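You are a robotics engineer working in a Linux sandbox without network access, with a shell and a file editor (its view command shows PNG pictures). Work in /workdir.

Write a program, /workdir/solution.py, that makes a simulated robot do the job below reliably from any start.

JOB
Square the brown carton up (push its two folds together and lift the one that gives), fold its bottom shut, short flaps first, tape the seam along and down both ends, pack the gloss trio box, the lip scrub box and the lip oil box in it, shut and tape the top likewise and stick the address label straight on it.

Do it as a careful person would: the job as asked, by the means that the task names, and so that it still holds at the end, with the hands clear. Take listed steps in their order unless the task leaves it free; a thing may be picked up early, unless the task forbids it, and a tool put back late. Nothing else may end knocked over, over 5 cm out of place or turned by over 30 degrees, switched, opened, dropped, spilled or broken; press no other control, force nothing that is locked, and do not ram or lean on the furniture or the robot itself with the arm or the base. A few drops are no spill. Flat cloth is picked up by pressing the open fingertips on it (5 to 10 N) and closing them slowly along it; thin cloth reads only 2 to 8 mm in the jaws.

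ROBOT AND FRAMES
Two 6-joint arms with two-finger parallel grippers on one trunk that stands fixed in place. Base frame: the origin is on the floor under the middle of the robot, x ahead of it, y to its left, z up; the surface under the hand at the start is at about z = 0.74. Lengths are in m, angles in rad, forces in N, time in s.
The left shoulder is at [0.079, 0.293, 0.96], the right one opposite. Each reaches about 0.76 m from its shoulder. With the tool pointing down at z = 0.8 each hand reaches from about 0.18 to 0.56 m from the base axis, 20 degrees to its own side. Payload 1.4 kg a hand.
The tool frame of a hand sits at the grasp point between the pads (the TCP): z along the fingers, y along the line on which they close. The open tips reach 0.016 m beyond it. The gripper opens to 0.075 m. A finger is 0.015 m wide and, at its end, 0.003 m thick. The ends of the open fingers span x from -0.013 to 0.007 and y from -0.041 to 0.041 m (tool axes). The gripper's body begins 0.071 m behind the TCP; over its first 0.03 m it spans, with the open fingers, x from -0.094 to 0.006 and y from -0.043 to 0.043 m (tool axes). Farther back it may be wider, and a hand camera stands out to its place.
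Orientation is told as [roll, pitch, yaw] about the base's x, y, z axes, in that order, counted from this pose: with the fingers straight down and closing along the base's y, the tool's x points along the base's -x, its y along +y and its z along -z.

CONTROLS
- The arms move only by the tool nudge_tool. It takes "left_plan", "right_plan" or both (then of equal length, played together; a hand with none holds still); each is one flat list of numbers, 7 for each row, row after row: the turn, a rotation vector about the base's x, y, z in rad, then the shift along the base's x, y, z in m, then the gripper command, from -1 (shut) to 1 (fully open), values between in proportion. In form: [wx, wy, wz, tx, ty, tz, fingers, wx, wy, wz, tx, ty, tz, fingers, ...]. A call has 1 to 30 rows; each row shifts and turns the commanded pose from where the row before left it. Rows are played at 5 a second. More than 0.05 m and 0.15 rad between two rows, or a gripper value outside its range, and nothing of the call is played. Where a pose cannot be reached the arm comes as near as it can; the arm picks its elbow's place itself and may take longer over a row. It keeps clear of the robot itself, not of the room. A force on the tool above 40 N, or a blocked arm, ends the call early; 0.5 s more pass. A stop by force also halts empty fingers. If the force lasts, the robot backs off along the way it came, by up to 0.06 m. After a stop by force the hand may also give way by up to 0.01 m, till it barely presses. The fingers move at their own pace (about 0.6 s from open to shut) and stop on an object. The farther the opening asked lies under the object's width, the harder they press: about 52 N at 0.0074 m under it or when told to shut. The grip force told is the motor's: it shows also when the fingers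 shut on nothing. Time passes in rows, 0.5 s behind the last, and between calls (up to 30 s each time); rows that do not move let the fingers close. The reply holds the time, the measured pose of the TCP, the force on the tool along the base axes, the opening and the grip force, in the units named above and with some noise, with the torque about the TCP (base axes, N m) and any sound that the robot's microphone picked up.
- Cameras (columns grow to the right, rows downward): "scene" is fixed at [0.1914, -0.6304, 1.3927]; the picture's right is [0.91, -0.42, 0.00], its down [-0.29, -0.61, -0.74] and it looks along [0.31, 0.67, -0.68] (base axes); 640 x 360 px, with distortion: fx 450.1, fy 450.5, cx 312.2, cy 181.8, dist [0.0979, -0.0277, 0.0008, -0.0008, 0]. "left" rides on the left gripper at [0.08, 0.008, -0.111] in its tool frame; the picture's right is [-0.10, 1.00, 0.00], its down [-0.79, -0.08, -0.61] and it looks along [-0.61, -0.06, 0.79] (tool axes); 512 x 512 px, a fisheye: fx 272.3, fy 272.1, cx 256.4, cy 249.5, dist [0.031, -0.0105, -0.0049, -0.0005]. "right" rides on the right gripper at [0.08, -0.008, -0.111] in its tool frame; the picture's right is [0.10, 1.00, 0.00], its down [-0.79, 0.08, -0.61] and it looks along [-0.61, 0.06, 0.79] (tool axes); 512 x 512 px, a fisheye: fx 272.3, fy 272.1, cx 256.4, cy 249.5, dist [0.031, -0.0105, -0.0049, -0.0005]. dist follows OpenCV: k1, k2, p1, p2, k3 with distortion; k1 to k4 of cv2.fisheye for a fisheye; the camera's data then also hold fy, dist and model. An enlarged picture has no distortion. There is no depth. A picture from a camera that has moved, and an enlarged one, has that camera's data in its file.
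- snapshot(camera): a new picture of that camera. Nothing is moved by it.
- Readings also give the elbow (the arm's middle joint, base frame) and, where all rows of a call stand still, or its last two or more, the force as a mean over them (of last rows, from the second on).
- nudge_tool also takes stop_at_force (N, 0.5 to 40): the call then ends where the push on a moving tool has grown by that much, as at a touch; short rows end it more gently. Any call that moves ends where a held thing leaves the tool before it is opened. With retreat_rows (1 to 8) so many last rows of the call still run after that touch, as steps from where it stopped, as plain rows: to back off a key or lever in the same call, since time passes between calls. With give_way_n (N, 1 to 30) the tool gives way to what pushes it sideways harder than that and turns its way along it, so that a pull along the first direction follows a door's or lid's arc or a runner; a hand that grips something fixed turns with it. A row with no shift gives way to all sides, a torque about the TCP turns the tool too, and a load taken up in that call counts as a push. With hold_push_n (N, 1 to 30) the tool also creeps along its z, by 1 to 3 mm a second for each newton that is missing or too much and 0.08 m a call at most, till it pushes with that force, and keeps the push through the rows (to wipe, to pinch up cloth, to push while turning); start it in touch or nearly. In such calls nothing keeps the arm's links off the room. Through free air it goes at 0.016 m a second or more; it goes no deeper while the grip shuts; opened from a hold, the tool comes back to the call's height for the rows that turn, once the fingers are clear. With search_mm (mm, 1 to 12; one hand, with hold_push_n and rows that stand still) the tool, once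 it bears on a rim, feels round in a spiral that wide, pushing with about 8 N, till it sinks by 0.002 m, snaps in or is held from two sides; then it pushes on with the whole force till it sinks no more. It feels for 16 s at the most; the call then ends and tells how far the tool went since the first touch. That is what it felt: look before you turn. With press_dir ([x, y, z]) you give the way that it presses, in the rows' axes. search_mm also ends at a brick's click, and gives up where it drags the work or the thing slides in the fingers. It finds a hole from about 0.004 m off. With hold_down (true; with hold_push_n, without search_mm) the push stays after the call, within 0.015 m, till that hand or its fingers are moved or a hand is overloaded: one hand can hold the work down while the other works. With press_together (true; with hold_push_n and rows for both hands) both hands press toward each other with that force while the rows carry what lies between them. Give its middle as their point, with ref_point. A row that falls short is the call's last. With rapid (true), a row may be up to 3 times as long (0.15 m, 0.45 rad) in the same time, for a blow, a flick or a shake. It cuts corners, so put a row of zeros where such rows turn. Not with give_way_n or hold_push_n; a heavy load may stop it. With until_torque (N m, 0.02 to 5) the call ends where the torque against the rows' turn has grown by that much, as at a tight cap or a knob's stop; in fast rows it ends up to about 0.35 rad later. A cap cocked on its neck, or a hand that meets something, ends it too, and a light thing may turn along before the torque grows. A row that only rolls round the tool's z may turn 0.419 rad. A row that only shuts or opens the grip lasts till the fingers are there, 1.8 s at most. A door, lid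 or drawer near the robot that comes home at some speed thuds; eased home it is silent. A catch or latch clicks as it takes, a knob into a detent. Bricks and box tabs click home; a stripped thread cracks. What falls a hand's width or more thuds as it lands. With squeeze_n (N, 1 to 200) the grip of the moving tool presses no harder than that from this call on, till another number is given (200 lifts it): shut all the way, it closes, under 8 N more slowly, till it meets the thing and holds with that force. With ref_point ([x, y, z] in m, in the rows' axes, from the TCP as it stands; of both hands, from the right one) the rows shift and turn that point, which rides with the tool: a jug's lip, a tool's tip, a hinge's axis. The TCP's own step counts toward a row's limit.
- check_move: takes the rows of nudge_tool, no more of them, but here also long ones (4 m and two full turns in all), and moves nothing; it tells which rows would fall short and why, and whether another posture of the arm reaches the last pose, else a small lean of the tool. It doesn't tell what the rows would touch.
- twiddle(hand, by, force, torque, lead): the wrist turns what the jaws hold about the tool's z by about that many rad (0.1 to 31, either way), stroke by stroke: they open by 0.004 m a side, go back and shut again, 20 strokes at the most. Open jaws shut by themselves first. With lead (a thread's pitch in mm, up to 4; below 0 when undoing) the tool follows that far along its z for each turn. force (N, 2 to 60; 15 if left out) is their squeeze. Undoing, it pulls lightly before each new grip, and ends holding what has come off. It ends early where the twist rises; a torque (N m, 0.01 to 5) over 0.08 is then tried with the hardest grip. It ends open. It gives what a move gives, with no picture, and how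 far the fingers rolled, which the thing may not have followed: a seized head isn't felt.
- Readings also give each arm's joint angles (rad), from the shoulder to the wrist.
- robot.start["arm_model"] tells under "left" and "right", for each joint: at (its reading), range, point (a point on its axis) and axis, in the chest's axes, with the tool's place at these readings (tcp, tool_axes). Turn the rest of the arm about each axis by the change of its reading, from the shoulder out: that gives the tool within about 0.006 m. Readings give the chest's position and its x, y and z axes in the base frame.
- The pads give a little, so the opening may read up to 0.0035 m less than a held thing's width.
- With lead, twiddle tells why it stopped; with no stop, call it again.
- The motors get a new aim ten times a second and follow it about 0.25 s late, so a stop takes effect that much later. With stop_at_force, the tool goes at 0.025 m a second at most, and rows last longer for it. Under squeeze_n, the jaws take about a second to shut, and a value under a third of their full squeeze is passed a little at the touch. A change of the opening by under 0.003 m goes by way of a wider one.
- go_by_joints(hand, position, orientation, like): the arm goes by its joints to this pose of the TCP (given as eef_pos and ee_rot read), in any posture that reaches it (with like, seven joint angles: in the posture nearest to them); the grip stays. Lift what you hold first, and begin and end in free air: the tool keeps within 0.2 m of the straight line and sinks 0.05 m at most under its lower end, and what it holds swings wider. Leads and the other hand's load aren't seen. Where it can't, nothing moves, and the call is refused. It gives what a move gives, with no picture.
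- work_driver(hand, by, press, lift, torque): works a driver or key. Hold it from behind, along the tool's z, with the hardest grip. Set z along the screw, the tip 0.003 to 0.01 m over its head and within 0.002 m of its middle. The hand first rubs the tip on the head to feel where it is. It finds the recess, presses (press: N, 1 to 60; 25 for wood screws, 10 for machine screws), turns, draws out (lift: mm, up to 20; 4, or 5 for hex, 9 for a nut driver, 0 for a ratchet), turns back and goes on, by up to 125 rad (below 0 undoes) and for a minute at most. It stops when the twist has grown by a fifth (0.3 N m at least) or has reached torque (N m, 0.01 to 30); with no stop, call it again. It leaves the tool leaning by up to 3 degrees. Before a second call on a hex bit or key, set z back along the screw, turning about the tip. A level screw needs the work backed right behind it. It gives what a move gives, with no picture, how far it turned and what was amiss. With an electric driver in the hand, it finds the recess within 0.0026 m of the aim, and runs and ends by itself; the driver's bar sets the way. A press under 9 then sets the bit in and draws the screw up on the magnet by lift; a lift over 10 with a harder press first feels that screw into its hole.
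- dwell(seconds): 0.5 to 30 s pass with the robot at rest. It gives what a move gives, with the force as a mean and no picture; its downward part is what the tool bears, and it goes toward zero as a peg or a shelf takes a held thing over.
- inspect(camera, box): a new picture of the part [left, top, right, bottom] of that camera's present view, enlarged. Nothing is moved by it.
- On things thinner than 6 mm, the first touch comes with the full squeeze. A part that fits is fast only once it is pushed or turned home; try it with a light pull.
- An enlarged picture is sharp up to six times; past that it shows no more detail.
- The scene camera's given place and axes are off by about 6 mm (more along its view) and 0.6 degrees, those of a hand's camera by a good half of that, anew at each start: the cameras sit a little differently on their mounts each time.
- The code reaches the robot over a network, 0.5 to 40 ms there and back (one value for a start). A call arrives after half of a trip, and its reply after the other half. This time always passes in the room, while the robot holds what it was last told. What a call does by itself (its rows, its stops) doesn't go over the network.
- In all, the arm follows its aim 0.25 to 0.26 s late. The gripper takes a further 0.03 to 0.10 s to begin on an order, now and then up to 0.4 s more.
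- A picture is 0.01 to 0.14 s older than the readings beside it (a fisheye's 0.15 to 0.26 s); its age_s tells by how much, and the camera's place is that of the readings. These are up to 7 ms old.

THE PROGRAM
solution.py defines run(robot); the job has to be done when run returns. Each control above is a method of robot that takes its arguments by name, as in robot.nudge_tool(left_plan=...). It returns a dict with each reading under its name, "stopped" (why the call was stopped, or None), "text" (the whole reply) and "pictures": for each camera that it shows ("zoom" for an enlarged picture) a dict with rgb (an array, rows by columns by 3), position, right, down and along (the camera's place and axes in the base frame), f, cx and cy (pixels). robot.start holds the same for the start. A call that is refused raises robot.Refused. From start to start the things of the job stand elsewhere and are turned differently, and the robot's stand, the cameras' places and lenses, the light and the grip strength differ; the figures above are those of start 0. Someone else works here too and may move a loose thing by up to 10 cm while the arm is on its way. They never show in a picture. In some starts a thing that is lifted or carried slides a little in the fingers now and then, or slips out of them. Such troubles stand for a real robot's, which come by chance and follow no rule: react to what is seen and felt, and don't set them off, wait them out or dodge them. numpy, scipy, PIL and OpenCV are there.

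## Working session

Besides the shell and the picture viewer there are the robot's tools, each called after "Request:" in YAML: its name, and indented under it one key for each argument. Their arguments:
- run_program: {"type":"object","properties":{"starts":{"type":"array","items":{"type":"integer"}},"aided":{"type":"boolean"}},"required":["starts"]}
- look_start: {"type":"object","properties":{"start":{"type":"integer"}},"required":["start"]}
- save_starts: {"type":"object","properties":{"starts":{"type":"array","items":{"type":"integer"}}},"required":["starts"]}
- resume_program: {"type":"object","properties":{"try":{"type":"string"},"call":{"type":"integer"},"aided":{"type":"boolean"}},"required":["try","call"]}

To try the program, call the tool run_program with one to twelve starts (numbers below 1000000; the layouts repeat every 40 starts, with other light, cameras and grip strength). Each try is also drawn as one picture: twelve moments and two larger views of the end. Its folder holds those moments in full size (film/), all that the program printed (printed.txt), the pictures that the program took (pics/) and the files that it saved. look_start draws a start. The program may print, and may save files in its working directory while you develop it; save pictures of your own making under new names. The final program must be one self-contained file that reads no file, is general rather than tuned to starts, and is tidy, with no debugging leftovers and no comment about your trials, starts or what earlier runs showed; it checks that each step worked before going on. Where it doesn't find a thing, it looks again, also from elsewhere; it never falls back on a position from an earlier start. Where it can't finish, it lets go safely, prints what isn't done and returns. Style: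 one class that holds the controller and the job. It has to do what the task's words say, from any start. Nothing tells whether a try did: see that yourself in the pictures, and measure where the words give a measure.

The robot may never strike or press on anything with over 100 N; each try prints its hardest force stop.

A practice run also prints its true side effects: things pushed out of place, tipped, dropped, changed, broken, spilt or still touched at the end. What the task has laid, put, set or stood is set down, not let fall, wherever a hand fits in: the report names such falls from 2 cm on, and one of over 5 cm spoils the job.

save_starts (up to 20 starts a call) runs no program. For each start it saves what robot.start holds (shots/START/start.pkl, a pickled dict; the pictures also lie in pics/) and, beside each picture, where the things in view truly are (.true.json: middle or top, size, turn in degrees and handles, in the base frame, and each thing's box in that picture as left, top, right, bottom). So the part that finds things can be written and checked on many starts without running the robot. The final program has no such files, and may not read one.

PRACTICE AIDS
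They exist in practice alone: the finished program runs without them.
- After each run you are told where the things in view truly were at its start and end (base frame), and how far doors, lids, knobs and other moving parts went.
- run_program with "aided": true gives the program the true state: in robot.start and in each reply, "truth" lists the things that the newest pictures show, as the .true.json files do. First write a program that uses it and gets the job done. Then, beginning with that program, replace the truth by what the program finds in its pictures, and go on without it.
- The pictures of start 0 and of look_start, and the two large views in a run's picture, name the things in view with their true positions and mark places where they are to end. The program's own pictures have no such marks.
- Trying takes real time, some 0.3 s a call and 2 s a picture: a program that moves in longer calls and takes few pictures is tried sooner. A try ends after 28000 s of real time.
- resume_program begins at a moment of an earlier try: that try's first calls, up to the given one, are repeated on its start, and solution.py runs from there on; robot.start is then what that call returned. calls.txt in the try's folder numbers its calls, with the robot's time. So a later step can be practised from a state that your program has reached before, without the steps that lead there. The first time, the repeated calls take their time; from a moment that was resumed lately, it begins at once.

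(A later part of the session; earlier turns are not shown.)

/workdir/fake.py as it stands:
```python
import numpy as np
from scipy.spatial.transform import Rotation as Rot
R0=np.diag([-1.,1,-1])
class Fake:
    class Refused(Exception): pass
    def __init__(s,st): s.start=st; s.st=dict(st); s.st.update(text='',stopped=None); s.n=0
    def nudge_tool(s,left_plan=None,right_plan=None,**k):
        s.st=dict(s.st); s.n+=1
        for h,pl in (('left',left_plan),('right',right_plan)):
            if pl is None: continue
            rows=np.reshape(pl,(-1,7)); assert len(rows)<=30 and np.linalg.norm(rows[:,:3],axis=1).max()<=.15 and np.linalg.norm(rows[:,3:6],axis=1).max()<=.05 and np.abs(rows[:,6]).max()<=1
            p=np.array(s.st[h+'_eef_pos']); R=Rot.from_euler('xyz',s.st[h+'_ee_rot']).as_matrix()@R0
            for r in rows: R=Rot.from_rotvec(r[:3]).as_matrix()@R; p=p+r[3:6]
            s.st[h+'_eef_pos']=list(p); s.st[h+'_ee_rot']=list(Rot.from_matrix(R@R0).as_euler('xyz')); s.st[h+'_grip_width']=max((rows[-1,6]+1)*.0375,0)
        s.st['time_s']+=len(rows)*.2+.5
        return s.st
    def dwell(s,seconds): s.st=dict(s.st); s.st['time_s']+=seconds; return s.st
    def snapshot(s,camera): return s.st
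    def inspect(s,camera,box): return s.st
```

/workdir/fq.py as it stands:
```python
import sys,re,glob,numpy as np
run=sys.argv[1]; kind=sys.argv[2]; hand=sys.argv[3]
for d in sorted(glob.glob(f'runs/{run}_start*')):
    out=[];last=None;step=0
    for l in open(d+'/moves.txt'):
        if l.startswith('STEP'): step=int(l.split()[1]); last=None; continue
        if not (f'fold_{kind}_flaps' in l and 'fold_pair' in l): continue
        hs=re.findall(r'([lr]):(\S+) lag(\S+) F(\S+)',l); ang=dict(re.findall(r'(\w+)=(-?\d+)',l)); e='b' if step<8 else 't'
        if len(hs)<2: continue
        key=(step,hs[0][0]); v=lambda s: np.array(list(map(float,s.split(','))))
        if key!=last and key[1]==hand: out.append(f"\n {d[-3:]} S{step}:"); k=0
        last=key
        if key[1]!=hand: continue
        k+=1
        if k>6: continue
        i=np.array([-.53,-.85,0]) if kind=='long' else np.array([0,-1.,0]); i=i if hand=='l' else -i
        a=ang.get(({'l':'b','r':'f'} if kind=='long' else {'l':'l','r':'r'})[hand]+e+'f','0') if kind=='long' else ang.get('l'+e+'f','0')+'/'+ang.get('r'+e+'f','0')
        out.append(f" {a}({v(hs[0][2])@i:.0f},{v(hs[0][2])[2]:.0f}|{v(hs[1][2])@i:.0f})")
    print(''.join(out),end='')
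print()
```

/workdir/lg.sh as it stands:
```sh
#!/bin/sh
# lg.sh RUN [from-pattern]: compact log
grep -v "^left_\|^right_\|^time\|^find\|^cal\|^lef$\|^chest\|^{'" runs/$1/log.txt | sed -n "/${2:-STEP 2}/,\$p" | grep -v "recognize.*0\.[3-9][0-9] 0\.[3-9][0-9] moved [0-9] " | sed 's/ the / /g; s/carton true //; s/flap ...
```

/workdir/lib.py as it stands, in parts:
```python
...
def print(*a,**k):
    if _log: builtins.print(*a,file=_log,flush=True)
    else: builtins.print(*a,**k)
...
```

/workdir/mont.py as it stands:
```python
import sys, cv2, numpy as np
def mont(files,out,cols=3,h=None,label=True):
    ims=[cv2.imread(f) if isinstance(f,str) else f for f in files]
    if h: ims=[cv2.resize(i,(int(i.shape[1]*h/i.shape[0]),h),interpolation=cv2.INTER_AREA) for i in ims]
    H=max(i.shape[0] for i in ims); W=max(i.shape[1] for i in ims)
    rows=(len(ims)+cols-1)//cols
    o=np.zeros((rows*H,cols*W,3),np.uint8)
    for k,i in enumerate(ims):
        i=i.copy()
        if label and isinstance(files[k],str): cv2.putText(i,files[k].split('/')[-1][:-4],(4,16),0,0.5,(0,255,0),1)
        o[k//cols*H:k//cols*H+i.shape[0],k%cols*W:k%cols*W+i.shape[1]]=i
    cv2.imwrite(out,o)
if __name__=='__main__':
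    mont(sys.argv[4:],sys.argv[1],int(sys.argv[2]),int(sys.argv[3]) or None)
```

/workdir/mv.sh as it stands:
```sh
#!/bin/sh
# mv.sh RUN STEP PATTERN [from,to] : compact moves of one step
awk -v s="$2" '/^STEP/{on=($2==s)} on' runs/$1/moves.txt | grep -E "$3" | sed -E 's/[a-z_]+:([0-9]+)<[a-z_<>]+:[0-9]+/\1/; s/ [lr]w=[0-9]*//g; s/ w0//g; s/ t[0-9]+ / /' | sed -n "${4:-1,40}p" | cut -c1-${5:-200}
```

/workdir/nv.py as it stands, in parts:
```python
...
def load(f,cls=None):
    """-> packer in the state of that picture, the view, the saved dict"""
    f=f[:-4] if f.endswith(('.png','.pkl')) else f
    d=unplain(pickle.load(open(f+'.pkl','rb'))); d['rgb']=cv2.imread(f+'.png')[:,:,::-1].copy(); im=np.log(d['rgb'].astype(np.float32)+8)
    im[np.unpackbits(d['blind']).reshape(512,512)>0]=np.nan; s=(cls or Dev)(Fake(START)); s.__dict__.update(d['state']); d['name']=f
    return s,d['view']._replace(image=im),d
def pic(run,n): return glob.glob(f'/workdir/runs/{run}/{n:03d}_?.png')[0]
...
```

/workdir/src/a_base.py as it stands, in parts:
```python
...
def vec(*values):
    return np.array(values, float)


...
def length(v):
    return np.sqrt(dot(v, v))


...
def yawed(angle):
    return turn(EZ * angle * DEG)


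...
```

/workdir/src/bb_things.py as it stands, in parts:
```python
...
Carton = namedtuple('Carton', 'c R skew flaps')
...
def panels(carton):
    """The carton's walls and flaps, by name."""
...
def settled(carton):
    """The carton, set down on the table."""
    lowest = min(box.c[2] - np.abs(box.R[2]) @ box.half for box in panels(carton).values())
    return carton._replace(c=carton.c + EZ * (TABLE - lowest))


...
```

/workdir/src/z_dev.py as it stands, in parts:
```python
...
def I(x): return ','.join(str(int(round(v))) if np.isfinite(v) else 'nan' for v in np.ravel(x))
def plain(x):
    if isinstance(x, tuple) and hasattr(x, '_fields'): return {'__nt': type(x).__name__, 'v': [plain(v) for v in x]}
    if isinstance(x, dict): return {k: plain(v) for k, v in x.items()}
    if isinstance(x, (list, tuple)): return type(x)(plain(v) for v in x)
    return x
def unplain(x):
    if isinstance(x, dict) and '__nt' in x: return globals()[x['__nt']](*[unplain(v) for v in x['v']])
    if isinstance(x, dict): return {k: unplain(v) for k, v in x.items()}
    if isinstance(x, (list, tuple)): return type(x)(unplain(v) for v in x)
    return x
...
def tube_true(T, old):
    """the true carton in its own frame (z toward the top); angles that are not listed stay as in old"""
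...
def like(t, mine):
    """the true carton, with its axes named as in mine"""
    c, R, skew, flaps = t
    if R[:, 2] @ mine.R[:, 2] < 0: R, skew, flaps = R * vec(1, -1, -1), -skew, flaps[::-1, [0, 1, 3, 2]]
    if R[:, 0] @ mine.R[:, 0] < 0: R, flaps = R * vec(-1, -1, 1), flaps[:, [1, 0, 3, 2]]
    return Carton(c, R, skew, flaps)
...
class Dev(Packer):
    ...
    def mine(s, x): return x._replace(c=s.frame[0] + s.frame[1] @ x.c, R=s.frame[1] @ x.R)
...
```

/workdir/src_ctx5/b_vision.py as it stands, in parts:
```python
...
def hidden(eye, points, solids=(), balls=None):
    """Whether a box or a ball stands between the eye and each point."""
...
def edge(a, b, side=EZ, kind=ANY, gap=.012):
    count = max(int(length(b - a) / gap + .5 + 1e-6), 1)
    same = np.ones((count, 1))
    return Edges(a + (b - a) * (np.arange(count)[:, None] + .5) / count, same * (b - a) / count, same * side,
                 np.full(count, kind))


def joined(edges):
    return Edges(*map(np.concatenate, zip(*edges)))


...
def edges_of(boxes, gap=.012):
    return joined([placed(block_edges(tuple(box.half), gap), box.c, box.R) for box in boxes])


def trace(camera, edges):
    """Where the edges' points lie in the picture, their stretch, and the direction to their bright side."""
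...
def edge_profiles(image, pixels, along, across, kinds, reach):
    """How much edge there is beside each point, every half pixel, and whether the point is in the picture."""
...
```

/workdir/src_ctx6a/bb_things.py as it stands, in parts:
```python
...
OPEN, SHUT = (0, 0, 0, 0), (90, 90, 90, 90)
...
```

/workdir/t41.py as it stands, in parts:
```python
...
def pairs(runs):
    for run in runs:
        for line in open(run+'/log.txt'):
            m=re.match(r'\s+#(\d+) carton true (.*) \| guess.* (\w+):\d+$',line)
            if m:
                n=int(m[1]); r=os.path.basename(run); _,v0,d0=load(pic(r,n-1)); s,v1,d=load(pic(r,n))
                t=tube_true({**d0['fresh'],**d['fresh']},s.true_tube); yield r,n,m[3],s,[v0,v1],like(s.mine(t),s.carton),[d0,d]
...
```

```bash
cd /workdir; ./mv.sh 055_start132 5 fold_pair 1,32 230; ./lg.sh 055_start132 "STEP 5" 200 | head -8
```

```text
219 1607 r:340,-270,990 lag1,0,0 F0,2,2 q-18,-2,113,56,50,19 lbf=97 rbf=93 bw=92
220 1608 l:468,-62,910 lag0,0,0 F0,1,2 q-30,48,63,39,128,-18 bw=92 rbf=93 lbf=97
221 1613 r:353,-248,988 lag2,0,2 F-3,0,-1 q-13,-1,113,52,51,25 l:456,-84,913 lag-1,0,-3 F8,-3,0 q-33,48,63,37,127,-21 bw=92 rbf=93 lbf=97
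222 1618 r:361,-234,985 lag1,-2,4 F-7,-5,3 q-10,0,113,49,52,28 l:451,-88,911 lag4,5,-1 F12,1,0 q-33,48,64,36,128,-21 fbf=14 bw=92 rbf=93 lbf=97
223 1618 r:372,-216,975 lag4,2,5 F-2,-4,8 q-6,2,114,44,54,33 l:451,-86,910 lag4,3,0 F-1,5,-2 q-33,48,64,36,128,-21 fbf=39 bw=92 rbf=93 lbf=97
224 1618 r:381,-202,957 lag6,4,8 F0,-4,6 q-3,4,115,39,56,36 l:454,-85,917 lag1,2,-7 F-4,4,-1 q-33,48,63,37,128,-21 fbf=65 bw=92 rbf=93 lbf=97
225 1618 r:385,-195,934 lag5,4,6 F-3,-3,8 q-2,6,118,33,56,38 l:455,-82,908 lag0,-2,2 F0,1,3 q-33,48,65,36,128,-21 fbf=90 bw=92 rbf=93 lbf=97 btf=3
226 1618 r:387,-193,934 lag4,2,3 F-3,-4,8 q-2,7,118,32,56,38 l:458,-82,907 lag-3,-1,3 F-7,6,-1 q-33,49,64,36,127,-21 fbf=90 bw=92 rbf=93 lbf=97 btf=4
228 1627 r:342,-270,991 lag-1,0,-1 F4,-1,1 q-18,-2,113,55,50,19 l:468,-61,909 lag0,-2,1 F-9,4,-2 q-30,49,63,39,129,-18 bw=92 fbf=52 lbf=97 rbf=93
229 1633 r:341,-271,909 lag1,1,1 F0,0,3 q-18,4,127,37,50,18 l:470,-61,990 lag-1,-2,0 F-9,3,-4 q-30,50,42,58,129,-18 fbf=52 bw=92 lbf=97 rbf=93
230 1613 l:457,-81,988 lag-2,-2,3 F9,-4,2 q-33,49,44,56,127,-20 r:353,-248,908 lag1,0,1 F-4,1,0 q-14,5,126,33,51,24 fbf=52 bw=92 lbf=97 rbf=93
231 1618 l:443,-91,971 lag5,-5,19 F6,5,3 q-35,49,47,55,125,-22 r:355,-246,910 lag-1,-3,0 F-7,-6,-2 q-13,5,126,32,50,25 bbf=10 fbf=52 bw=92 lbf=97 rbf=93
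232 1618 l:448,-97,966 lag-14,-21,16 F9,6,5 q-36,48,49,51,121,-24 r:356,-248,909 lag-1,0,1 F-6,-3,0 q-13,5,126,32,51,25 bbf=11 fbf=52 bw=92 lbf=97 rbf=93
233 1618 l:452,-105,961 lag-24,-23,14 F11,5,6 q-36,48,50,48,120,-26 r:356,-252,909 lag-1,4,1 F-4,-6,-1 q-14,5,126,33,52,24 bbf=11 fbf=52 bw=92 lbf=97 rbf=93 ftf=4
234 1618 l:450,-111,956 lag-25,-22,12 F12,6,6 q-37,48,53,44,120,-26 r:351,-256,907 lag3,8,4 F-3,-10,0 q-14,4,126,34,53,24 bbf=11 fbf=52 bw=92 lbf=97 rbf=93 ftf=8
235 1618 l:447,-115,952 lag-26,-23,6 F13,12,7 q-38,47,55,43,120,-27 r:349,-259,905 lag5,12,5 F-5,-12,5 q-15,4,126,35,54,23 bbf=12 fbf=52 bw=92 lbf=97 rbf=93 ftf=11
236 1618 l:435,-128,938 lag-15,-13,10 F10,11,6 q-39,48,58,40,119,-28 r:336,-268,890 lag19,21,21 F-6,-12,6 q-15,5,127,36,59,23 bw=92 fbf=52 lbf=97 rbf=93
237 1618 l:435,-128,923 lag-16,-14,16 F8,12,8 q-39,49,59,38,120,-28 r:335,-271,889 lag21,24,22 F-6,-10,4 q-15,5,127,37,59,22 bw=92 fbf=52 lbf=97 ftf=12 rbf=92
239 1627 l:469,-62,989 lag-1,0,1 F9,-5,3 q-30,50,42,59,129,-18 r:337,-269,907 lag4,-1,3 F2,0,-2 q-18,4,127,37,50,19 fbf=52 bw=92 lbf=96 rbf=92
256 1607 r:335,-272,989 lag1,-1,0 F-4,1,-2 q-19,-3,114,56,50,18 fbf=52 lbf=96 rbf=92 bw=92
257 1608 l:464,-68,909 lag2,0,1 F-7,4,-1 q-31,50,61,40,129,-18 bw=92 fbf=52 rbf=92 lbf=96
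258 1613 r:349,-252,991 lag1,-1,-1 F-5,1,-1 q-14,-2,114,53,51,25 l:453,-87,908 lag0,-2,2 F7,-3,0 q-33,49,63,37,128,-20 bw=92 fbf=52 rbf=92 lbf=96
259 1618 r:365,-234,988 lag-8,-6,1 F-2,1,2 q-10,0,114,47,51,29 l:425,-111,915 lag29,23,-5 F7,-3,1 q-36,49,63,36,131,-22 fbf=52 bw=92 rbf=92 lbf=96
260 1618 r:367,-218,976 lag5,-1,4 F0,-2,3 q-7,1,115,44,53,33 l:435,-103,924 lag19,15,-15 F-1,0,-1 q-35,49,62,38,132,-22 fbf=57 bw=92 rbf=92 lbf=96
261 1618 r:379,-203,959 lag4,1,4 F0,-1,2 q-4,3,117,38,55,37 l:443,-99,916 lag10,10,-6 F0,0,1 q-35,49,62,38,129,-21 fbf=71 bw=92 rbf=92 lbf=96
262 1618 r:382,-198,934 lag4,2,4 F-2,-2,6 q-3,5,120,32,56,38 l:447,-91,908 lag7,3,2 F-2,0,2 q-34,49,64,36,129,-21 fbf=90 bw=92 rbf=92 lbf=96
263 1618 r:384,-196,934 lag3,1,4 F-2,-2,5 q-2,5,120,31,56,39 l:449,-93,911 lag4,4,-1 F-7,4,-1 q-34,49,62,37,129,-21 fbf=90 bw=92 rbf=92 lbf=96 btf=3
265 1627 r:337,-275,991 lag-1,2,-1 F3,-1,2 q-19,-2,113,57,50,18 l:466,-67,909 lag0,-1,1 F-8,4,-2 q-31,49,62,39,129,-18 bw=90 fbf=53 lbf=96 rbf=92
266 1633 r:335,-276,910 lag1,2,0 F0,0,2 q-20,3,127,38,50,18 l:468,-67,991 lag-1,-1,0 F-10,3,-4 q-30,51,40,59,129,-17 fbf=53 lbf=96 rbf=92 bw=90
267 1613 l:453,-88,989 lag-1,-1,2 F8,-4,2 q-33,50,43,56,128,-20 r:346,-253,908 lag4,0,2 F-4,1,0 q-15,4,128,34,51,24 fbf=53 lbf=96 bw=90 rbf=92
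268 1618 l:441,-98,973 lag5,-4,17 F7,4,2 q-35,50,45,55,126,-22 r:349,-250,909 lag0,-2,1 F-7,-4,-1 q-14,4,128,33,51,25 bbf=9 fbf=53 bw=91 lbf=96 rbf=92
269 1618 l:446,-103,963 lag-14,-21,19 F11,4,6 q-37,50,46,53,121,-24 r:350,-253,909 lag0,0,1 F-5,-5,-1 q-14,4,127,33,51,25 bbf=7 fbf=53 bw=92 lbf=96 rbf=92
S5 204 t434
  #43 400,-165,871 u85,-53,0 skew 2 93,97,-1,1/0,1,0,1 | guess off 10,-5,-1 0,0,0 | fit 0.56/1 err 5,-2,-1 0,0,0 -1 1,3,-2,1 place_carton:1568
  #45 398,-167,871 u84,-55,0 skew 2 92,96,0,52/0,1,1,1 | guess off 7,0,-1 0,0,1 | fit 0.51/1 err 3,-2,-1 0,0,0 -1 -1,2,49,1 fold_long_flaps:1678
     (truth used)
TROUBLE long spring back too far ['fold_long_flaps:1680']
  #47 398,-167,871 u84,-55,0 skew 2 92,96,0,52/0,1,1,1 | guess off 0,0,0 0,0,0 | fit 0.54/6 err 4,-4,-1 0,0,0 -0 0,1,-2,0 work:1953
  #49 392,-163,871 u88,-47,0 skew 2 92,96,1,53/0,1,1,1 | guess off 10,-9,-1 0,0,-5 | fit 0.53/1 err 4,-3,-1 0,0,0 -1 -1,1,68,0 fold_long_flaps:1678
     (truth used)
```

```bash
cd /workdir; sed -n '/def fold_pair/,/set_flaps(kind, 50)/p' src_ctx9a/e_job.py | tail -26; ls -d runs/05[2-4]_* | sed 's/_start.*//' | sort | uniq -c; python3 fq.py 054 long l | head -30;  python3 fq.py 055 long r | head -12; python3 fq.py 055 short l | head -30
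```

```text
        self.go('right', push('right', Rs['right'], 0, .025))
        self.go('left', back('left', Rs['left'], .025))
        for h, other in (('right', 'left'), ('left', 'right')):
            R, size, angle = Rs[h], usual, -6
            self.settle(*HANDS)
            self.move({h: push(h, R, 0), other: back(other, Rs[other])}, .06)
            for _ in range(12):
                aim = min(angle + 20, 90)
                inward, face = self.flap_axes(kind, h, aim)
                force = size * (face - mix(EZ, inward, aim) * .4 * cos(aim))
                self.move({h: push(h, R, aim, 0, force), other: back(other, Rs[other], 0, -inward * (force @ inward))}, .05)
                lag = self.lag(h) @ face
                self.trim(h, [face])
                self.trim(other, [inward])
                size, angle = np.clip(size + 150 * lag, usual * .5, usual * 1.6), max(aim - lag / .06 / DEG, 0)
                if aim == 90 and angle > 79:
                    break
            else:
                raise Trouble(f'a {kind} flap does not go down')
            self.wait(4)
            self.move({h: [push(h, R, 65, 0, size * .3 * self.flap_axes(kind, h, 65)[1]), push(h, R, 40, .005),
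                           push(h, R, 15, .02, None, .07), push(h, R, 0, .025)],
                       other: [back(other, Rs[other])] * 3 + [back(other, Rs[other], .025)]}, .08)
            if h == 'right':
                self.move({h: back(h, R, .025), other: push(other, Rs[other], 0, .025)})
        self.set_flaps(kind, 50)
      6 runs/052
     12 runs/053
      1 runs/054

 120 S5: 0(1,0|-0) 9(6,16|8) 21(16,9|1) 42(14,8|-1) 71(11,10|-4) 89(-1,3|-6)
 120 S5: 50(1,0|-1) 50(-7,8|31) 53(2,2|22) 68(5,2|13) 86(2,0|7) 87(1,0|6)
 120 S12: 0(1,1|-1) 13(-1,4|9) 35(4,5|7) 59(6,6|6) 86(6,7|2) 86(6,5|3)
 121 S5: 0(1,1|1) 11(2,8|10) 31(6,5|5) 53(7,4|1) 81(6,6|1) 89(1,3|-3)
 121 S12: 0(1,-1|1) 8(3,7|9) 31(8,6|7) 58(9,7|6) 85(8,7|4) 90(5,7|2)
 125 S5: 0(0,1|1) 12(2,7|6) 36(7,7|4) 60(8,7|-0) 87(7,8|-2) 90(3,4|-4)
 125 S12: 0(1,1|-2) 10(4,9|6) 33(8,8|4) 58(11,9|3) 88(10,10|2) 90(5,6|1)
 132 S5: 0(1,2|-1) 14(-1,4|6) 39(4,5|5) 65(7,8|2) 90(6,6|-2) 90(4,3|-2)
 132 S5: 52(-0,-1|-2) 52(-9,1|35) 57(2,4|23) 71(3,4|14) 90(4,4|6) 90(2,4|6)
 132 S5: 53(-2,-2|0) 53(-10,8|33) 54(-1,-1|23) 72(2,3|15) 87(5,-1|9) 89(1,1|9)
 133 S5: 0(1,2|1) 13(4,11|7) 35(10,9|5) 57(11,8|1) 82(5,6|-2) 90(1,4|-3)

 120 S4: 0/49(2,1|-1) 12/49(-1,5|3) 36/49(3,7|2) 61/49(6,8|2) 80/49(-1,-3|1) 85/49(-2,-1|0)
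 120 S11: 45/0(1,0|-1) 45/11(-1,5|3) 45/34(2,7|3) 45/59(4,8|2) 45/78(-1,-2|0) 45/79(-2,-2|1)
 121 S4: 0/55(0,2|0) 10/55(-3,4|5) 31/55(2,4|4) 54/55(3,4|2) 76/55(1,1|1) 81/55(0,1|2)
 121 S11: 45/0(0,1|-1) 45/10(-2,5|5) 45/30(2,5|2) 45/53(2,4|2) 45/75(1,1|2) 45/76(0,-2|1)
 125 S4: 0/54(-1,-3|-1) 13/54(-4,1|1) 36/54(1,4|0) 58/54(4,5|0) 81/54(4,4|-1) 84/54(-4,-1|-1)
 125 S11: 49/0(1,0|-1) 49/12(-1,4|3) 49/37(2,7|2) 49/63(4,9|2) 49/80(-3,-2|1) 49/82(-2,-1|1)
 132 S4: 0/51(0,-1|0) 14/51(-1,3|3) 38/51(3,7|3) 67/51(5,12|2) 81/51(-3,-3|-1) 86/51(-1,0|-1)
 133 S4: 0/51(0,-1|-1) 14/51(-2,2|1) 36/51(1,6|1) 59/51(4,8|1) 80/51(4,3|0) 82/51(0,0|0)
 133 S11: 47/0(0,0|0) 47/13(-2,5|3) 47/34(3,7|2) 47/58(4,8|2) 47/77(-2,-1|1) 47/78(-2,-1|1)
 135 S4: 0/49(0,-3|-1) 14/49(-2,2|2) 40/49(0,6|2) 66/49(3,9|1) 83/49(-2,-2|0) 85/49(-1,-1|0)
 137 S4: 0/54(2,-2|-1) 9/54(0,9|3) 28/54(9,7|3) 51/54(11,7|2) 73/54(5,3|0) 83/54(3,-1|0)
 137 S11: 47/0(0,0|-2) 47/13(-2,3|5) 47/37(1,7|4) 47/62(3,8|2) 47/78(-2,-3|1) 47/79(-2,-3|1)
 138 S4: 0/51(0,-1|0) 16/51(-2,2|1) 39/51(2,7|1) 62/51(6,9|0) 81/51(2,1|-1) 85/51(-6,-2|-2)
 140 S4: 0/48(1,-1|0) 13/48(-1,3|2) 37/48(2,6|2) 62/48(4,7|1) 80/48(-2,-2|1) 85/48(-1,0|1)
 140 S11: 45/0(0,2|1) 45/13(0,5|4) 45/38(2,8|3) 45/61(5,8|3) 45/78(-2,-3|2) 45/80(-2,-1|2)
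 142 S4: 0/49(2,-1|-1) 13/49(-1,5|3) 38/49(3,7|2) 63/49(5,9|1) 79/49(-2,-4|-1) 83/49(-3,-2|-1)Traceback (most recent call last):
  File "/workdir/fq.py", line 5, in <module>
    for l in open(d+'/moves.txt'):
             ~~~~^^^^^^^^^^^^^^^^
FileNotFoundError: [Errno 2] No such file or directory: 'runs/054_start81/moves.txt'
```

```bash
cd /workdir; cat nv.py; cat lg.sh mv.sh; cat ed.py; grep -c "truth used" runs/055*/log.txt; grep -B1 "truth used" runs/055*/log.txt | grep -v "truth used" | grep -v '^--' | cut -c1-220 | sed 's/runs.055_start//; s/log.txt-//'
```

```text
"""dev helpers on the new sources"""
import sys,os,glob,pickle,json,re
SRC=''.join(open('/workdir/src/'+f).read() for f in sorted(os.listdir('/workdir/src')) if f[0] in 'abcdez' and f.endswith('.py'))
exec(compile(SRC,'ALL','exec'))
from mont import mont
from fake import Fake
START=pickle.load(open('/workdir/shots/0/start.pkl','rb'))
def load(f,cls=None):
    """-> packer in the state of that picture, the view, the saved dict"""
    f=f[:-4] if f.endswith(('.png','.pkl')) else f
    d=unplain(pickle.load(open(f+'.pkl','rb'))); d['rgb']=cv2.imread(f+'.png')[:,:,::-1].copy(); im=np.log(d['rgb'].astype(np.float32)+8)
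    im[np.unpackbits(d['blind']).reshape(512,512)>0]=np.nan; s=(cls or Dev)(Fake(START)); s.__dict__.update(d['state']); d['name']=f
    return s,d['view']._replace(image=im),d
def pic(run,n): return glob.glob(f'/workdir/runs/{run}/{n:03d}_?.png')[0]
def dots(im,cam,P,col=(0,255,0),k=1,r=.8):
    for q in project(cam,P): cv2.circle(im,tuple(np.round(((q+.5)*k-.5)*16).astype(int)),int(r*16),col,-1,cv2.LINE_AA,4)
#!/bin/sh
# lg.sh RUN [from-pattern]: compact log
grep -v "^left_\|^right_\|^time\|^find\|^cal\|^lef$\|^chest\|^{'" runs/$1/log.txt | sed -n "/${2:-STEP 2}/,\$p" | grep -v "recognize.*0\.[3-9][0-9] 0\.[3-9][0-9] moved [0-9] " | sed 's/ the / /g; s/carton true //; s/flaps //; s/STEP \([0-9]*\) .* call/S\1/; s/ real.*//' | cut -c1-${3:-200}
#!/bin/sh
# mv.sh RUN STEP PATTERN [from,to] : compact moves of one step
awk -v s="$2" '/^STEP/{on=($2==s)} on' runs/$1/moves.txt | grep -E "$3" | sed -E 's/[a-z_]+:([0-9]+)<[a-z_<>]+:[0-9]+/\1/; s/ [lr]w=[0-9]*//g; s/ w0//g; s/ t[0-9]+ / /' | sed -n "${4:-1,40}p" | cut -c1-${5:-200}
def sub(f, a, b, n=1):
    f='/workdir/src/'+{'a':'a_base','v':'ba_vision','t':'bb_things','m':'c_move','s':'d_see','j':'e_job','z':'z_dev'}[f]+'.py'
    s=open(f).read(); assert s.count(a)>=1, (f,a); assert n==0 or s.count(a)==1, ('many',f,a); open(f,'w').write(s.replace(a,b))
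def cut(f, a, b, new):
    """replace from the start of a up to (not including) b"""
    f='/workdir/src/'+{'a':'a_base','v':'ba_vision','t':'bb_things','m':'c_move','s':'d_see','j':'e_job','z':'z_dev'}[f]+'.py'
    s=open(f).read(); assert s.count(a)==1,(a,s.count(a)); i=s.index(a); k=s.index(b,i+1); open(f,'w').write(s[:i]+new+s[k:])
runs/055_start120/log.txt:1
runs/055_start121/log.txt:0
runs/055_start123/log.txt:0
runs/055_start125/log.txt:1
runs/055_start132/log.txt:5
runs/055_start133/log.txt:1
runs/055_start135/log.txt:4
runs/055_start137/log.txt:1
runs/055_start138/log.txt:1
runs/055_start139/log.txt:0
runs/055_start140/log.txt:0
runs/055_start142/log.txt:1
120/  #47 carton true 408,-42,871 u88,-47,0 skew 2 flaps 94,96,1,50/0,1,0,1 | guess off 19,4,-1 0,0,-4 | fit 0.46/1 err 3,-2,-1 0,0,0 -1 -3,0,47,1 fold_long_flaps:1678
125/  #66 carton true 416,-92,871 u86,-51,0 skew 2 flaps 92,95,90,90/0,0,-1,2 | guess off 7,3,-1 0,0,-1 | fit 0.52/6 err 2,3,-1 0,0,0 -1 5,0,-9,-18 work:1953
132/  #45 carton true 398,-167,871 u84,-55,0 skew 2 flaps 92,96,0,52/0,1,1,1 | guess off 7,0,-1 0,0,1 | fit 0.51/1 err 3,-2,-1 0,0,0 -1 -1,2,49,1 fold_long_flaps:1678
132/  #49 carton true 392,-163,871 u88,-47,0 skew 2 flaps 92,96,1,53/0,1,1,1 | guess off 10,-9,-1 0,0,-5 | fit 0.53/1 err 4,-3,-1 0,0,0 -1 -1,1,68,0 fold_long_flaps:1678
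132/  #60 carton true 389,-168,870 u89,-45,0 skew 2 flaps 92,96,90,90/0,1,0,2 | guess off 8,1,0 0,0,0 | fit 0.52/6 err 6,0,0 0,0,0 -0 2,3,-14,-23 work:1953
132/  #67 carton true 390,-170,870 u89,-45,0 skew 2 flaps 92,96,90,90/0,1,0,1 | guess off -1,2,0 0,0,0 | fit 0.48/6 err 4,-1,0 0,0,1 -1 -2,6,-18,2 work:1953
132/  #74 carton true 392,-170,871 u90,-44,0 skew 2 flaps 92,96,90,90/0,1,0,1 | guess off -2,0,0 0,0,0 | fit 0.51/6 err 2,3,0 0,0,0 -1 0,-5,-1,-22 work:1953
133/  #49 carton true 422,-70,871 u87,-48,0 skew 2 flaps 95,93,1,51/0,0,1,2 | guess off 3,-12,-1 0,0,-3 | fit 0.48/1 err 3,0,-1 0,0,0 -2 -1,2,46,0 fold_long_flaps:1678
135/  #50 carton true 416,-105,871 u85,-53,0 skew 2 flaps 93,94,1,50/0,1,1,2 | guess off 10,2,-1 0,0,0 | fit 0.54/1 err 5,-1,-1 0,0,0 -1 0,3,51,1 fold_long_flaps:1678
135/  #54 carton true 403,-101,871 u93,-37,0 skew 2 flaps 92,94,1,50/0,1,2,6 | guess off 16,-7,-1 0,0,-10 | fit 0.50/1 err 4,-5,-1 0,0,-1 -1 0,2,45,0 fold_long_flaps:1678
135/  #56 carton true 403,-101,871 u93,-37,0 skew 2 flaps 92,94,1,50/0,1,2,6 | guess off 0,0,0 0,0,0 | fit 0.53/6 err 2,1,-1 0,0,0 -1 -1,-9,77,20 work:1953
135/  #89 carton true 385,-81,793 u97,-25,0 skew -2 flaps 1,1,0,7/93,90,90,90 | guess off 9,-8,61 21,88,2 | fit 0.45/30 err 22,-4,62 23,87,0 3 87,85,49,41 work:1953
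137/  #94 carton true 445,-116,792 u83,-56,0 skew -1 flaps 94,93,90,90/90,90,90,90 | guess off 1,-4,3 0,0,0 | fit 0.44/30 err 6,-1,3 0,0,0 -0 -8,-4,-15,-45 work:1953
138/  #73 carton true 415,-91,871 u81,-58,0 skew 2 flaps 92,96,2,51/0,1,0,4 | guess off 4,5,-1 0,0,4 | fit 0.46/1 err -1,3,-1 0,0,1 1 -1,3,42,-2 fold_long_flaps:1678
142/  #64 carton true 311,121,870 u25,-97,0 skew 2 flaps 92,94,90,90/0,1,1,0 | guess off 120,-13,0 0,0,75 | fit 0.46/66 err 25,36,0 0,0,89 -3 -21,-10,-3,6 work:1953
```

```bash
cd /workdir; sed -n 1,241p src/ba_vision.py | grep -v '^$' | sed -n '/^def camera_of/,$p' | head -190
```

```text
def camera_of(view, error):
    """The camera of a view, given the errors of the joints' zeros, of the camera's mount and of the arm's mount."""
    return wobbled(carried(view.mount, *forward(arm_of(view.hand, error), view.q + error[:6])[:2]), error[6:12])
def colours(image, pixels):
    flat = pixels.reshape(len(pixels), -1, 2).astype(np.float32)
    found = cv2.remap(image, flat[..., 0], flat[..., 1], cv2.INTER_LINEAR, borderValue=(np.nan,) * 3)
    return found.reshape(*pixels.shape[:-1], 3)
def tints(values):
    return values @ np.array([[1 / 3, 1, 0], [1 / 3, -1, 1], [1 / 3, 0, -1]], np.float32)
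def likeness(tint, colour):
    *mean, light, hue = COLOURS[colour]
    miss = (tint - mean) / (light, hue, hue)
    return np.exp(-dot(miss, miss) / 2)
def gaze_at(target, direction, distance, up):
    """The waypoint from which a hand's camera has the target in the clear part of its picture."""
    R = frame_zx(direction, up) @ GAZE.T
    return Way(target - unit(direction) * distance - R @ LENS, R, 1)
def blind_spots(mount, grip, size):
    """The pixels that show the hand itself or lie outside the lens."""
    finger = np.array([[.008, -.002, .019], [-.008, -.002, .019], [.008, .006, .019], [.008, -.002, -.07],
                       [-.055, -.002, -.04], [.008, .012, -.03], [.01, .03, -.06], [-.05, .03, -.06]])
    finger = finger + EY * .01875 * (grip + 1)
    body = np.array([[x, y, z] for x in (-.09, .01) for y in (-.048, .048) for z in (-.062, -.09, -.2)])
    rows, columns = np.indices(size)
    mask = (np.hypot(columns - mount.lens[2], rows - mount.lens[3]) > 290).astype(np.uint8)
    for part in (finger, finger * vec(1, -1, 1), body):
        between = np.linspace(part[:, None], part[None], 5).reshape(-1, 3)
        cv2.fillConvexPoly(mask, cv2.convexHull(project(mount, between).astype(np.int32)), 1)
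    return mask
def hidden(eye, points, solids):
    """Whether a box stands between the eye and each point."""
    rays, found = points - eye, np.zeros(points.shape[:-1], bool)
    for box in solids:
        start, way, half = (eye - box.c) @ box.R, rays @ box.R + 1e-12, box.half - .0006
        near, far = (-np.sign(way) * half - start) / way, (np.sign(way) * half - start) / way
        enter, leave = reduce(np.maximum, near.T).T, reduce(np.minimum, far.T).T
        found |= (enter < np.minimum(leave, 1)) & (leave > 0)
    return found
def square_grid(reach, cell):
    steps = np.arange(-reach, reach + 1) * cell
    return np.stack(np.meshgrid(steps, steps, 0, indexing='ij'), -1)[:, :, 0]
def best_match(charts, cell, marks, yaws, allowed):
    """Score, cell and yaw at which the marks, coloured rectangles, stand out best in their charts."""
    best = (-9, 0, 0)
    for yaw in yaws:
        score = allowed - 1.
        for chart, (_, middle, half, framed) in zip(charts, marks):
            around = square_grid(int((length(np.abs(middle[:2]) + half) * 1.1 + .02) / cell), cell) @ yawed(yaw) - middle
            gap = np.maximum(np.abs(around[..., 0]) - half[0], np.abs(around[..., 1]) - half[1])
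            inside, band = gap < 0, (gap > 0) & (gap < .012 + .1 * min(half))
            weights = (inside / inside.sum() - framed * band / band.sum()) / len(marks)
            score = score + cv2.filter2D(chart, -1, weights.astype(np.float32), borderType=cv2.BORDER_CONSTANT)
        best = max(best, (score.max(), score.argmax(), yaw))
    return best
def edge(a, b, side=EZ, kind=ANY, gap=.012):
    count = max(int(length(b - a) / gap + .5 + 1e-6), 1)
    same = np.ones((count, 1))
    return Edges(a + (b - a) * (np.arange(count)[:, None] + .5) / count, same * (b - a) / count, same * side,
                 np.full(count, kind))
def circle(centre, radius, count):
    out = heading(np.linspace(0, 360, count, endpoint=False)[:, None])
    return Edges(centre + out * radius, np.cross(EZ, out) * radius * 4 / count, out, np.full(count, ANY))
def joined(edges):
    return Edges(*map(np.concatenate, zip(*edges)))
def placed(edges, c, R):
    return Edges(c + edges.points @ R.T, edges.steps @ R.T, edges.sides @ R.T, edges.kinds)
def moved(box, c, R):
    return Box(c + R @ box.c, R @ box.R, box.half)
@cache
def block_edges(half, gap):
    axes = np.diag(half)
    return joined([edge(a * axes[i - 1] + b * axes[i - 2] - axes[i], a * axes[i - 1] + b * axes[i - 2] + axes[i], gap=gap)
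                   for i in range(3) if half[i] > .004 for a in (-1, 1) for b in (-1, 1)])
def edges_of(boxes, gap=.012):
    return joined([placed(block_edges(tuple(box.half), gap), box.c, box.R) for box in boxes])
def trace(camera, edges):
    """Where the edges' points lie in the picture, their stretch, and the direction to their bright side."""
    pixels = project(camera, edges.points)
    along = project(camera, edges.points + edges.steps) - pixels
    across = unit(along[:, ::-1] * vec(1, -1))
    flip = dot(project(camera, edges.points + edges.sides * .002) - pixels, across) < 0
    return pixels, along, np.where(flip[:, None], -across, across)
def edge_profiles(image, pixels, along, across, kinds, reach):
    """How much edge there is beside each point, every half pixel, and whether the point is in the picture."""
    offsets = np.arange(-reach - 4, reach + 4.1, .5)[:, None, None]
    spread = np.linspace(-.4, .4, 5)[:, None]
    values = colours(image, pixels[:, None, None] + across[:, None, None] * offsets + along[:, None, None] * spread).mean(2)
    slope = gaussian_filter1d(values, 1.6, 1, order=1, truncate=3) * 4
    valley = gaussian_filter1d(values.mean(2), 2.2, 1, order=2, truncate=3) * 24
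    strength = np.choose(kinds[:, None], [slope.mean(2), valley, length(slope) * .7])
    strength = np.maximum(np.nan_to_num(strength[:, 8:-8]), 0)
    return strength / (strength + .1), np.isfinite(values[:, len(offsets) // 2, 0])
def climb(J, x, profiles, blur, rng):
    """The change of the parameters x, in units of their spread, that puts most edge under the points."""
    middle, rows, best = profiles.shape[1] // 2, np.arange(len(profiles)), np.zeros(len(x))
    covariance = np.linalg.inv(J.T @ J / len(J) / (3 * blur) ** 2 + np.eye(len(x)))
    for b in np.geomspace(blur, max(blur / 4, .5), 6):
        soft = gaussian_filter1d(maximum_filter1d(profiles, int(b * 2) * 2 + 1, 1), b * 1.4, 1)
        soft[:, [0, -1]] = 0
        tries = best + rng.normal(size=(1000, len(x))) @ np.linalg.cholesky(covariance).T
        score = soft[rows, np.clip(np.rint(tries @ J.T * 2).astype(int) + middle, 0, 2 * middle)].mean(1)
        elite = tries[np.argsort(.002 * ((x + tries) ** 2).sum(1) - score)[:40]]
        best = elite[:12].mean(0)
        covariance = (elite - best).T @ (elite - best) / 30 + np.eye(len(x)) * 1e-6
    return best
def snuggle(J, x, profiles):
    """The change of x that puts the points on the nearest edges, its information, and how much edge they have."""
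    offsets, rows = (np.arange(profiles.shape[1]) - profiles.shape[1] // 2) / 2, np.arange(len(profiles))
    peak = (profiles * np.exp(-offsets ** 2 / 18))[:, 1:-1].argmax(1) + 1
    before, top, after = (profiles[rows, peak + k] for k in (-1, 0, 1))
    miss = offsets[peak] + .25 * np.clip((after - before) / (2 * top - before - after + 1e-6), -1, 1)
    change = np.zeros(len(x))
    for _ in range(6):
        weight = top / (1 + ((miss - J @ change) / .8) ** 2)
        information = J.T @ (J * weight[:, None])
        change = np.linalg.solve(information + np.eye(len(x)), J.T @ (weight * miss) - x)
    return change, information, weight
def cut_out(image, wood, names):
    """The picture with an even bright ground in place of all that has none of these colours."""
    tint = tints(cv2.blur(image, (3, 3))) - wood
    mask = np.clip(3 * sum(likeness(tint, name) for name in names) - .6, 0, 1).astype(np.float32)
    mask = cv2.morphologyEx(np.nan_to_num(mask), cv2.MORPH_CLOSE, np.ones((7, 7)))[..., None]
    return mask * image + (1 - mask) * np.float32(wood[0] + .2)
def fit_edges(images, cameras, model, spreads, reach, rng, wobble):
    """Fits model(x, eye), which gives edges and the solids that may hide them, and the cameras to the pictures.
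    Each picture comes whole, for the fine fit, and cut out, for the search.
    """
    count, scale = len(spreads), np.r_[spreads, np.tile(wobble, len(cameras))]
    def scene(x, i):
        x = x * scale
        return wobbled(cameras[i], x[count + 6 * i:][:6]), *model(x[:count], cameras[i].p)
    x = np.zeros(len(scale))
    for reach, blur in ((reach, reach / 8), (12, 1.8), (4, 0), (3, 0)):
        parts = []
        for i, image in enumerate(images):
            camera, edges, solids = scene(x, i)
            pixels, along, across = trace(camera, edges)
            profiles, seen = edge_profiles(image[blur > 0], pixels, along, across, edges.kinds, reach)
            J = np.zeros((len(pixels), len(x)))
            for k in [*range(count), *range(count + 6 * i, count + 6 * i + 6)]:
                nudged = scene(x + np.eye(len(x))[k] * .01, i)
                J[:, k] = dot(project(nudged[0], nudged[1].points) - pixels, across) * 100
            parts.append((J, profiles, seen & ~hidden(camera.p, edges.points, solids)))
        J, profiles, seen = map(np.concatenate, zip(*parts))
        J, profiles, support = J[seen], profiles[seen], np.full(len(seen), np.nan)
        if len(J) < 10:
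            return Fit(x[:count], cameras, None, np.zeros(1))
        if blur:
            x = x + climb(J, x, profiles, blur, rng)
        else:
            change, information, support[seen] = snuggle(J, x, profiles)
            x = x + change
    return Fit((x * scale)[:count], [scene(x, i)[0] for i in range(len(cameras))],
               information / np.outer(scale, scale), support)
```

```bash
cd /workdir; cat > t30.py <<'E'
from nv import *
ims=[]
for run,ns in (('055_start132',(44,45)),('055_start135',(55,56)),('055_start125',(65,66))):
    for n in ns:
        s,v,d=load(pic(run,n)); ims.append(d['rgb'][:,:,::-1])
cv2.imwrite('v/m.png',np.vstack([np.hstack(ims[0::2]),np.hstack(ims[1::2])]))
E
python3 t30.py
```

```text
(no output)
```

View /workdir/v/m.png

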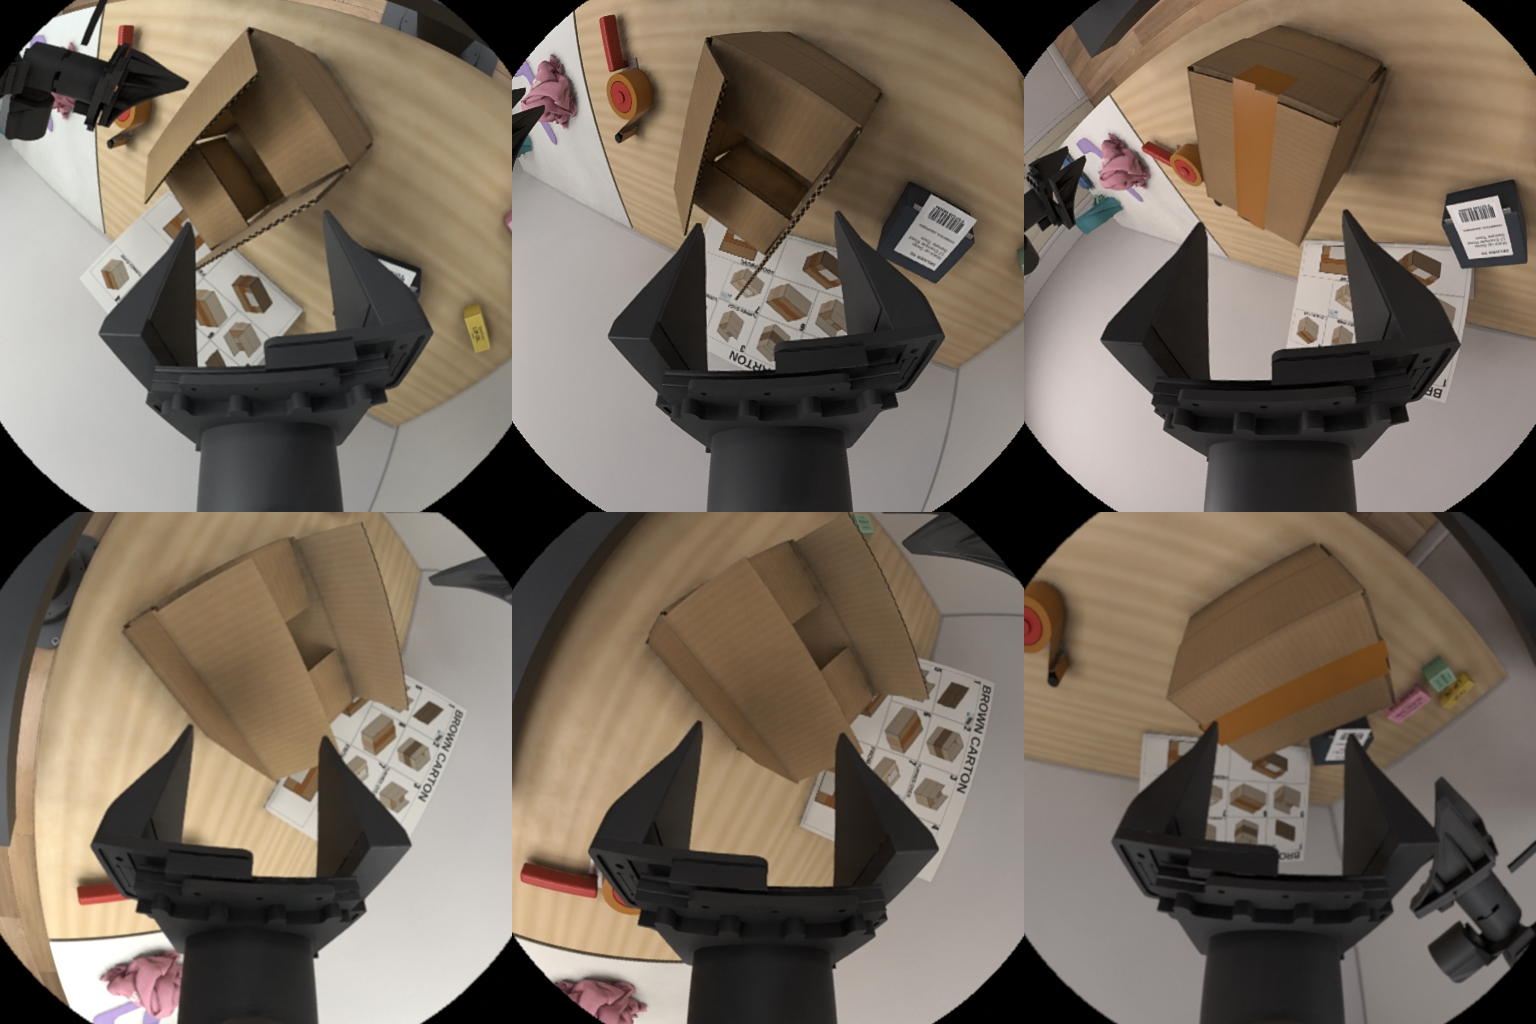

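```bash
cd /workdir; cat > t31.py <<'E'
# gather carton view pairs with truth and body fit
from nv import *
import multiprocessing as mp
def job(f):
    n=int(f[-9:-6]); run=f.split('/')[-2]
    try: s0,v0,d0=load(pic(run,n-1)); s,v,d=load(f)
    except Exception as e: return None
    if not (d['where'].startswith('see_carton') and d0['where'].startswith('see_carton') and v0.hand=='left'): return None
    T={**d0['fresh'],**d['fresh']}; t=tube_true(T,s.true_tube)
    if not t: return None
    t=like(s.mine(t),s.carton)
    if abs(t.R[2,2])<.9 or length(t.c-s.carton.c)>.05: return None
    known=[]
    return dict(f=f,f0=d0['name'],true=plain(t),where=d['where'])
if __name__=='__main__':
    fs=sorted(glob.glob('/workdir/runs/055_*/*_r.pkl')+glob.glob('/workdir/runs/053_*/*_r.pkl'))
    r=[x for x in mp.Pool(2).map(job,fs) if x]; pickle.dump(r,open('v/pairs.pkl','wb')); print(len(r))
E
time python3 t31.py
```

```text
289
real	0m23.781s
user	0m34.182s
sys	0m11.212s
```

```bash
cd /workdir; cat > t32.py <<'E'
from nv import *
import multiprocessing as mp
def body(s,guess,views,skew,flaps):
    def carton_at(x): return settled(Carton(guess.c + vec(x[0], x[1], 0), yawed(x[2]) @ guess.R, guess.skew + x[3], guess.flaps + vec(x[4:], OPEN)))
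    def model(x, eye):
        boxes = panels(carton_at(x)).values()
        return edges_of(boxes, .016), boxes
    fit = s.fit(views, [], model, np.r_[.02, .02, 8, skew, np.ones(4) * flaps], 80)
    return carton_at(fit.x),fit.cameras
ANG=np.arange(-6,104,2.)
def scan(carton,views,cams,i):
    out=[]
    for a in ANG:
        flaps=carton.flaps.copy(); flaps[0,i]=a; P=panels(carton._replace(flaps=flaps)); b=P[f"carton upper {'short' if i<2 else 'long'} flap {i}"]
        A=b.R*b.half; row=[]
        for view,cam in zip(views,cams):
            e=joined([edge(b.c+A[:,2]+k*A[:,0]-A[:,1],b.c+A[:,2]+k*A[:,0]+A[:,1],gap=b.half[1]/6) for k in (1,-1)]+[edge(b.c+j*A[:,1]+k*A[:,0]-A[:,2]*.4,b.c+j*A[:,1]+k*A[:,0]+A[:,2],gap=.014) for k in (1,-1) for j in (1,-1)])
            pixels,along,across=trace(cam,e); prof,seen=edge_profiles(view.image,pixels,along,across,e.kinds,2)
            seen&=~hidden(cam.p,e.points,P.values()); row.append(np.where(seen,prof.max(1),np.nan))
        out.append(row)
    return np.array(out)
def job(x):
    s0,v0,d0=load(x['f0']); s,v,d=load(x['f'],Packer); t=unplain(x['true'])
    c,cams=body(s,t._replace(c=s.carton.c,R=s.carton.R),[v0,v],2,3)
    if length(c.c-t.c)>.012: return None
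    return dict(x,scans=[scan(c,[v0,v],cams,i) for i in range(4)],fit=c.flaps[0])
if __name__=='__main__':
    X=pickle.load(open('v/pairs.pkl','rb')); X=[x for k,x in enumerate(X) if k%2==0 or 'attempt' in x['where'] or 'work' in x['where'] or 'long' in x['where']]
    r=[x for x in mp.Pool(2).map(job,X) if x]; pickle.dump(r,open('v/scans.pkl','wb')); print(len(r))
E
time python3 t32.py
cat > t33.py <<'E'
from nv import *
import warnings; warnings.simplefilter('ignore')
X=pickle.load(open('v/scans.pkl','rb')); ANG=np.arange(-6,104,2.)
def ev(name,f,show=False):
    bad=[0,0];n=[0,0]; e=[]
    for x in X:
        t=unplain(x['true']).flaps[0]
        for i in range(4):
            if i<2 and t[2:].min()>70: continue
            sc=f(x['scans'][i]); a=ANG[np.argmax(sc)]; n[i//2]+=1
            if abs(a-t[i])>14:
                bad[i//2]+=1
                if show: print(x['f'][14:-4],x['where'][:30],i,I(t),a,round(sc.max(),1),round(sc[np.abs(ANG-t[i])<7].max(),1))
            else: e.append(a-t[i])
    print(name,bad,n,np.std(e).round(1))
def parts(S):
    rim=np.fmax(S[...,:12],S[...,12:24]); sides=np.fmax(S[...,24:32],S[...,32:40]); return rim,sides
for b in (.2,.3,.4,.5,.6):
    for w in (0,1,2):
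        ev(f'b{b} w{w}',lambda S:np.nansum(parts(S)[0]-b,(1,2))+w*np.nansum(parts(S)[1]-b,(1,2)))
E
python3 t33.py
```

```text
183
b0.2 w0 [55, 70] [296, 366] 2.3
b0.2 w1 [58, 52] [296, 366] 2.6
b0.2 w2 [59, 36] [296, 366] 2.9
b0.3 w0 [45, 69] [296, 366] 2.3
b0.3 w1 [36, 51] [296, 366] 2.7
b0.3 w2 [38, 32] [296, 366] 2.8
b0.4 w0 [22, 66] [296, 366] 2.3
b0.4 w1 [16, 44] [296, 366] 2.4
b0.4 w2 [20, 22] [296, 366] 2.6
b0.5 w0 [6, 59] [296, 366] 2.5
b0.5 w1 [4, 28] [296, 366] 2.5
b0.5 w2 [7, 12] [296, 366] 2.6
b0.6 w0 [1, 45] [296, 366] 2.8
b0.6 w1 [0, 9] [296, 366] 3.0
b0.6 w2 [1, 4] [296, 366] 2.9
real	4m39.646s
user	7m16.166s
sys	1m42.848s
```

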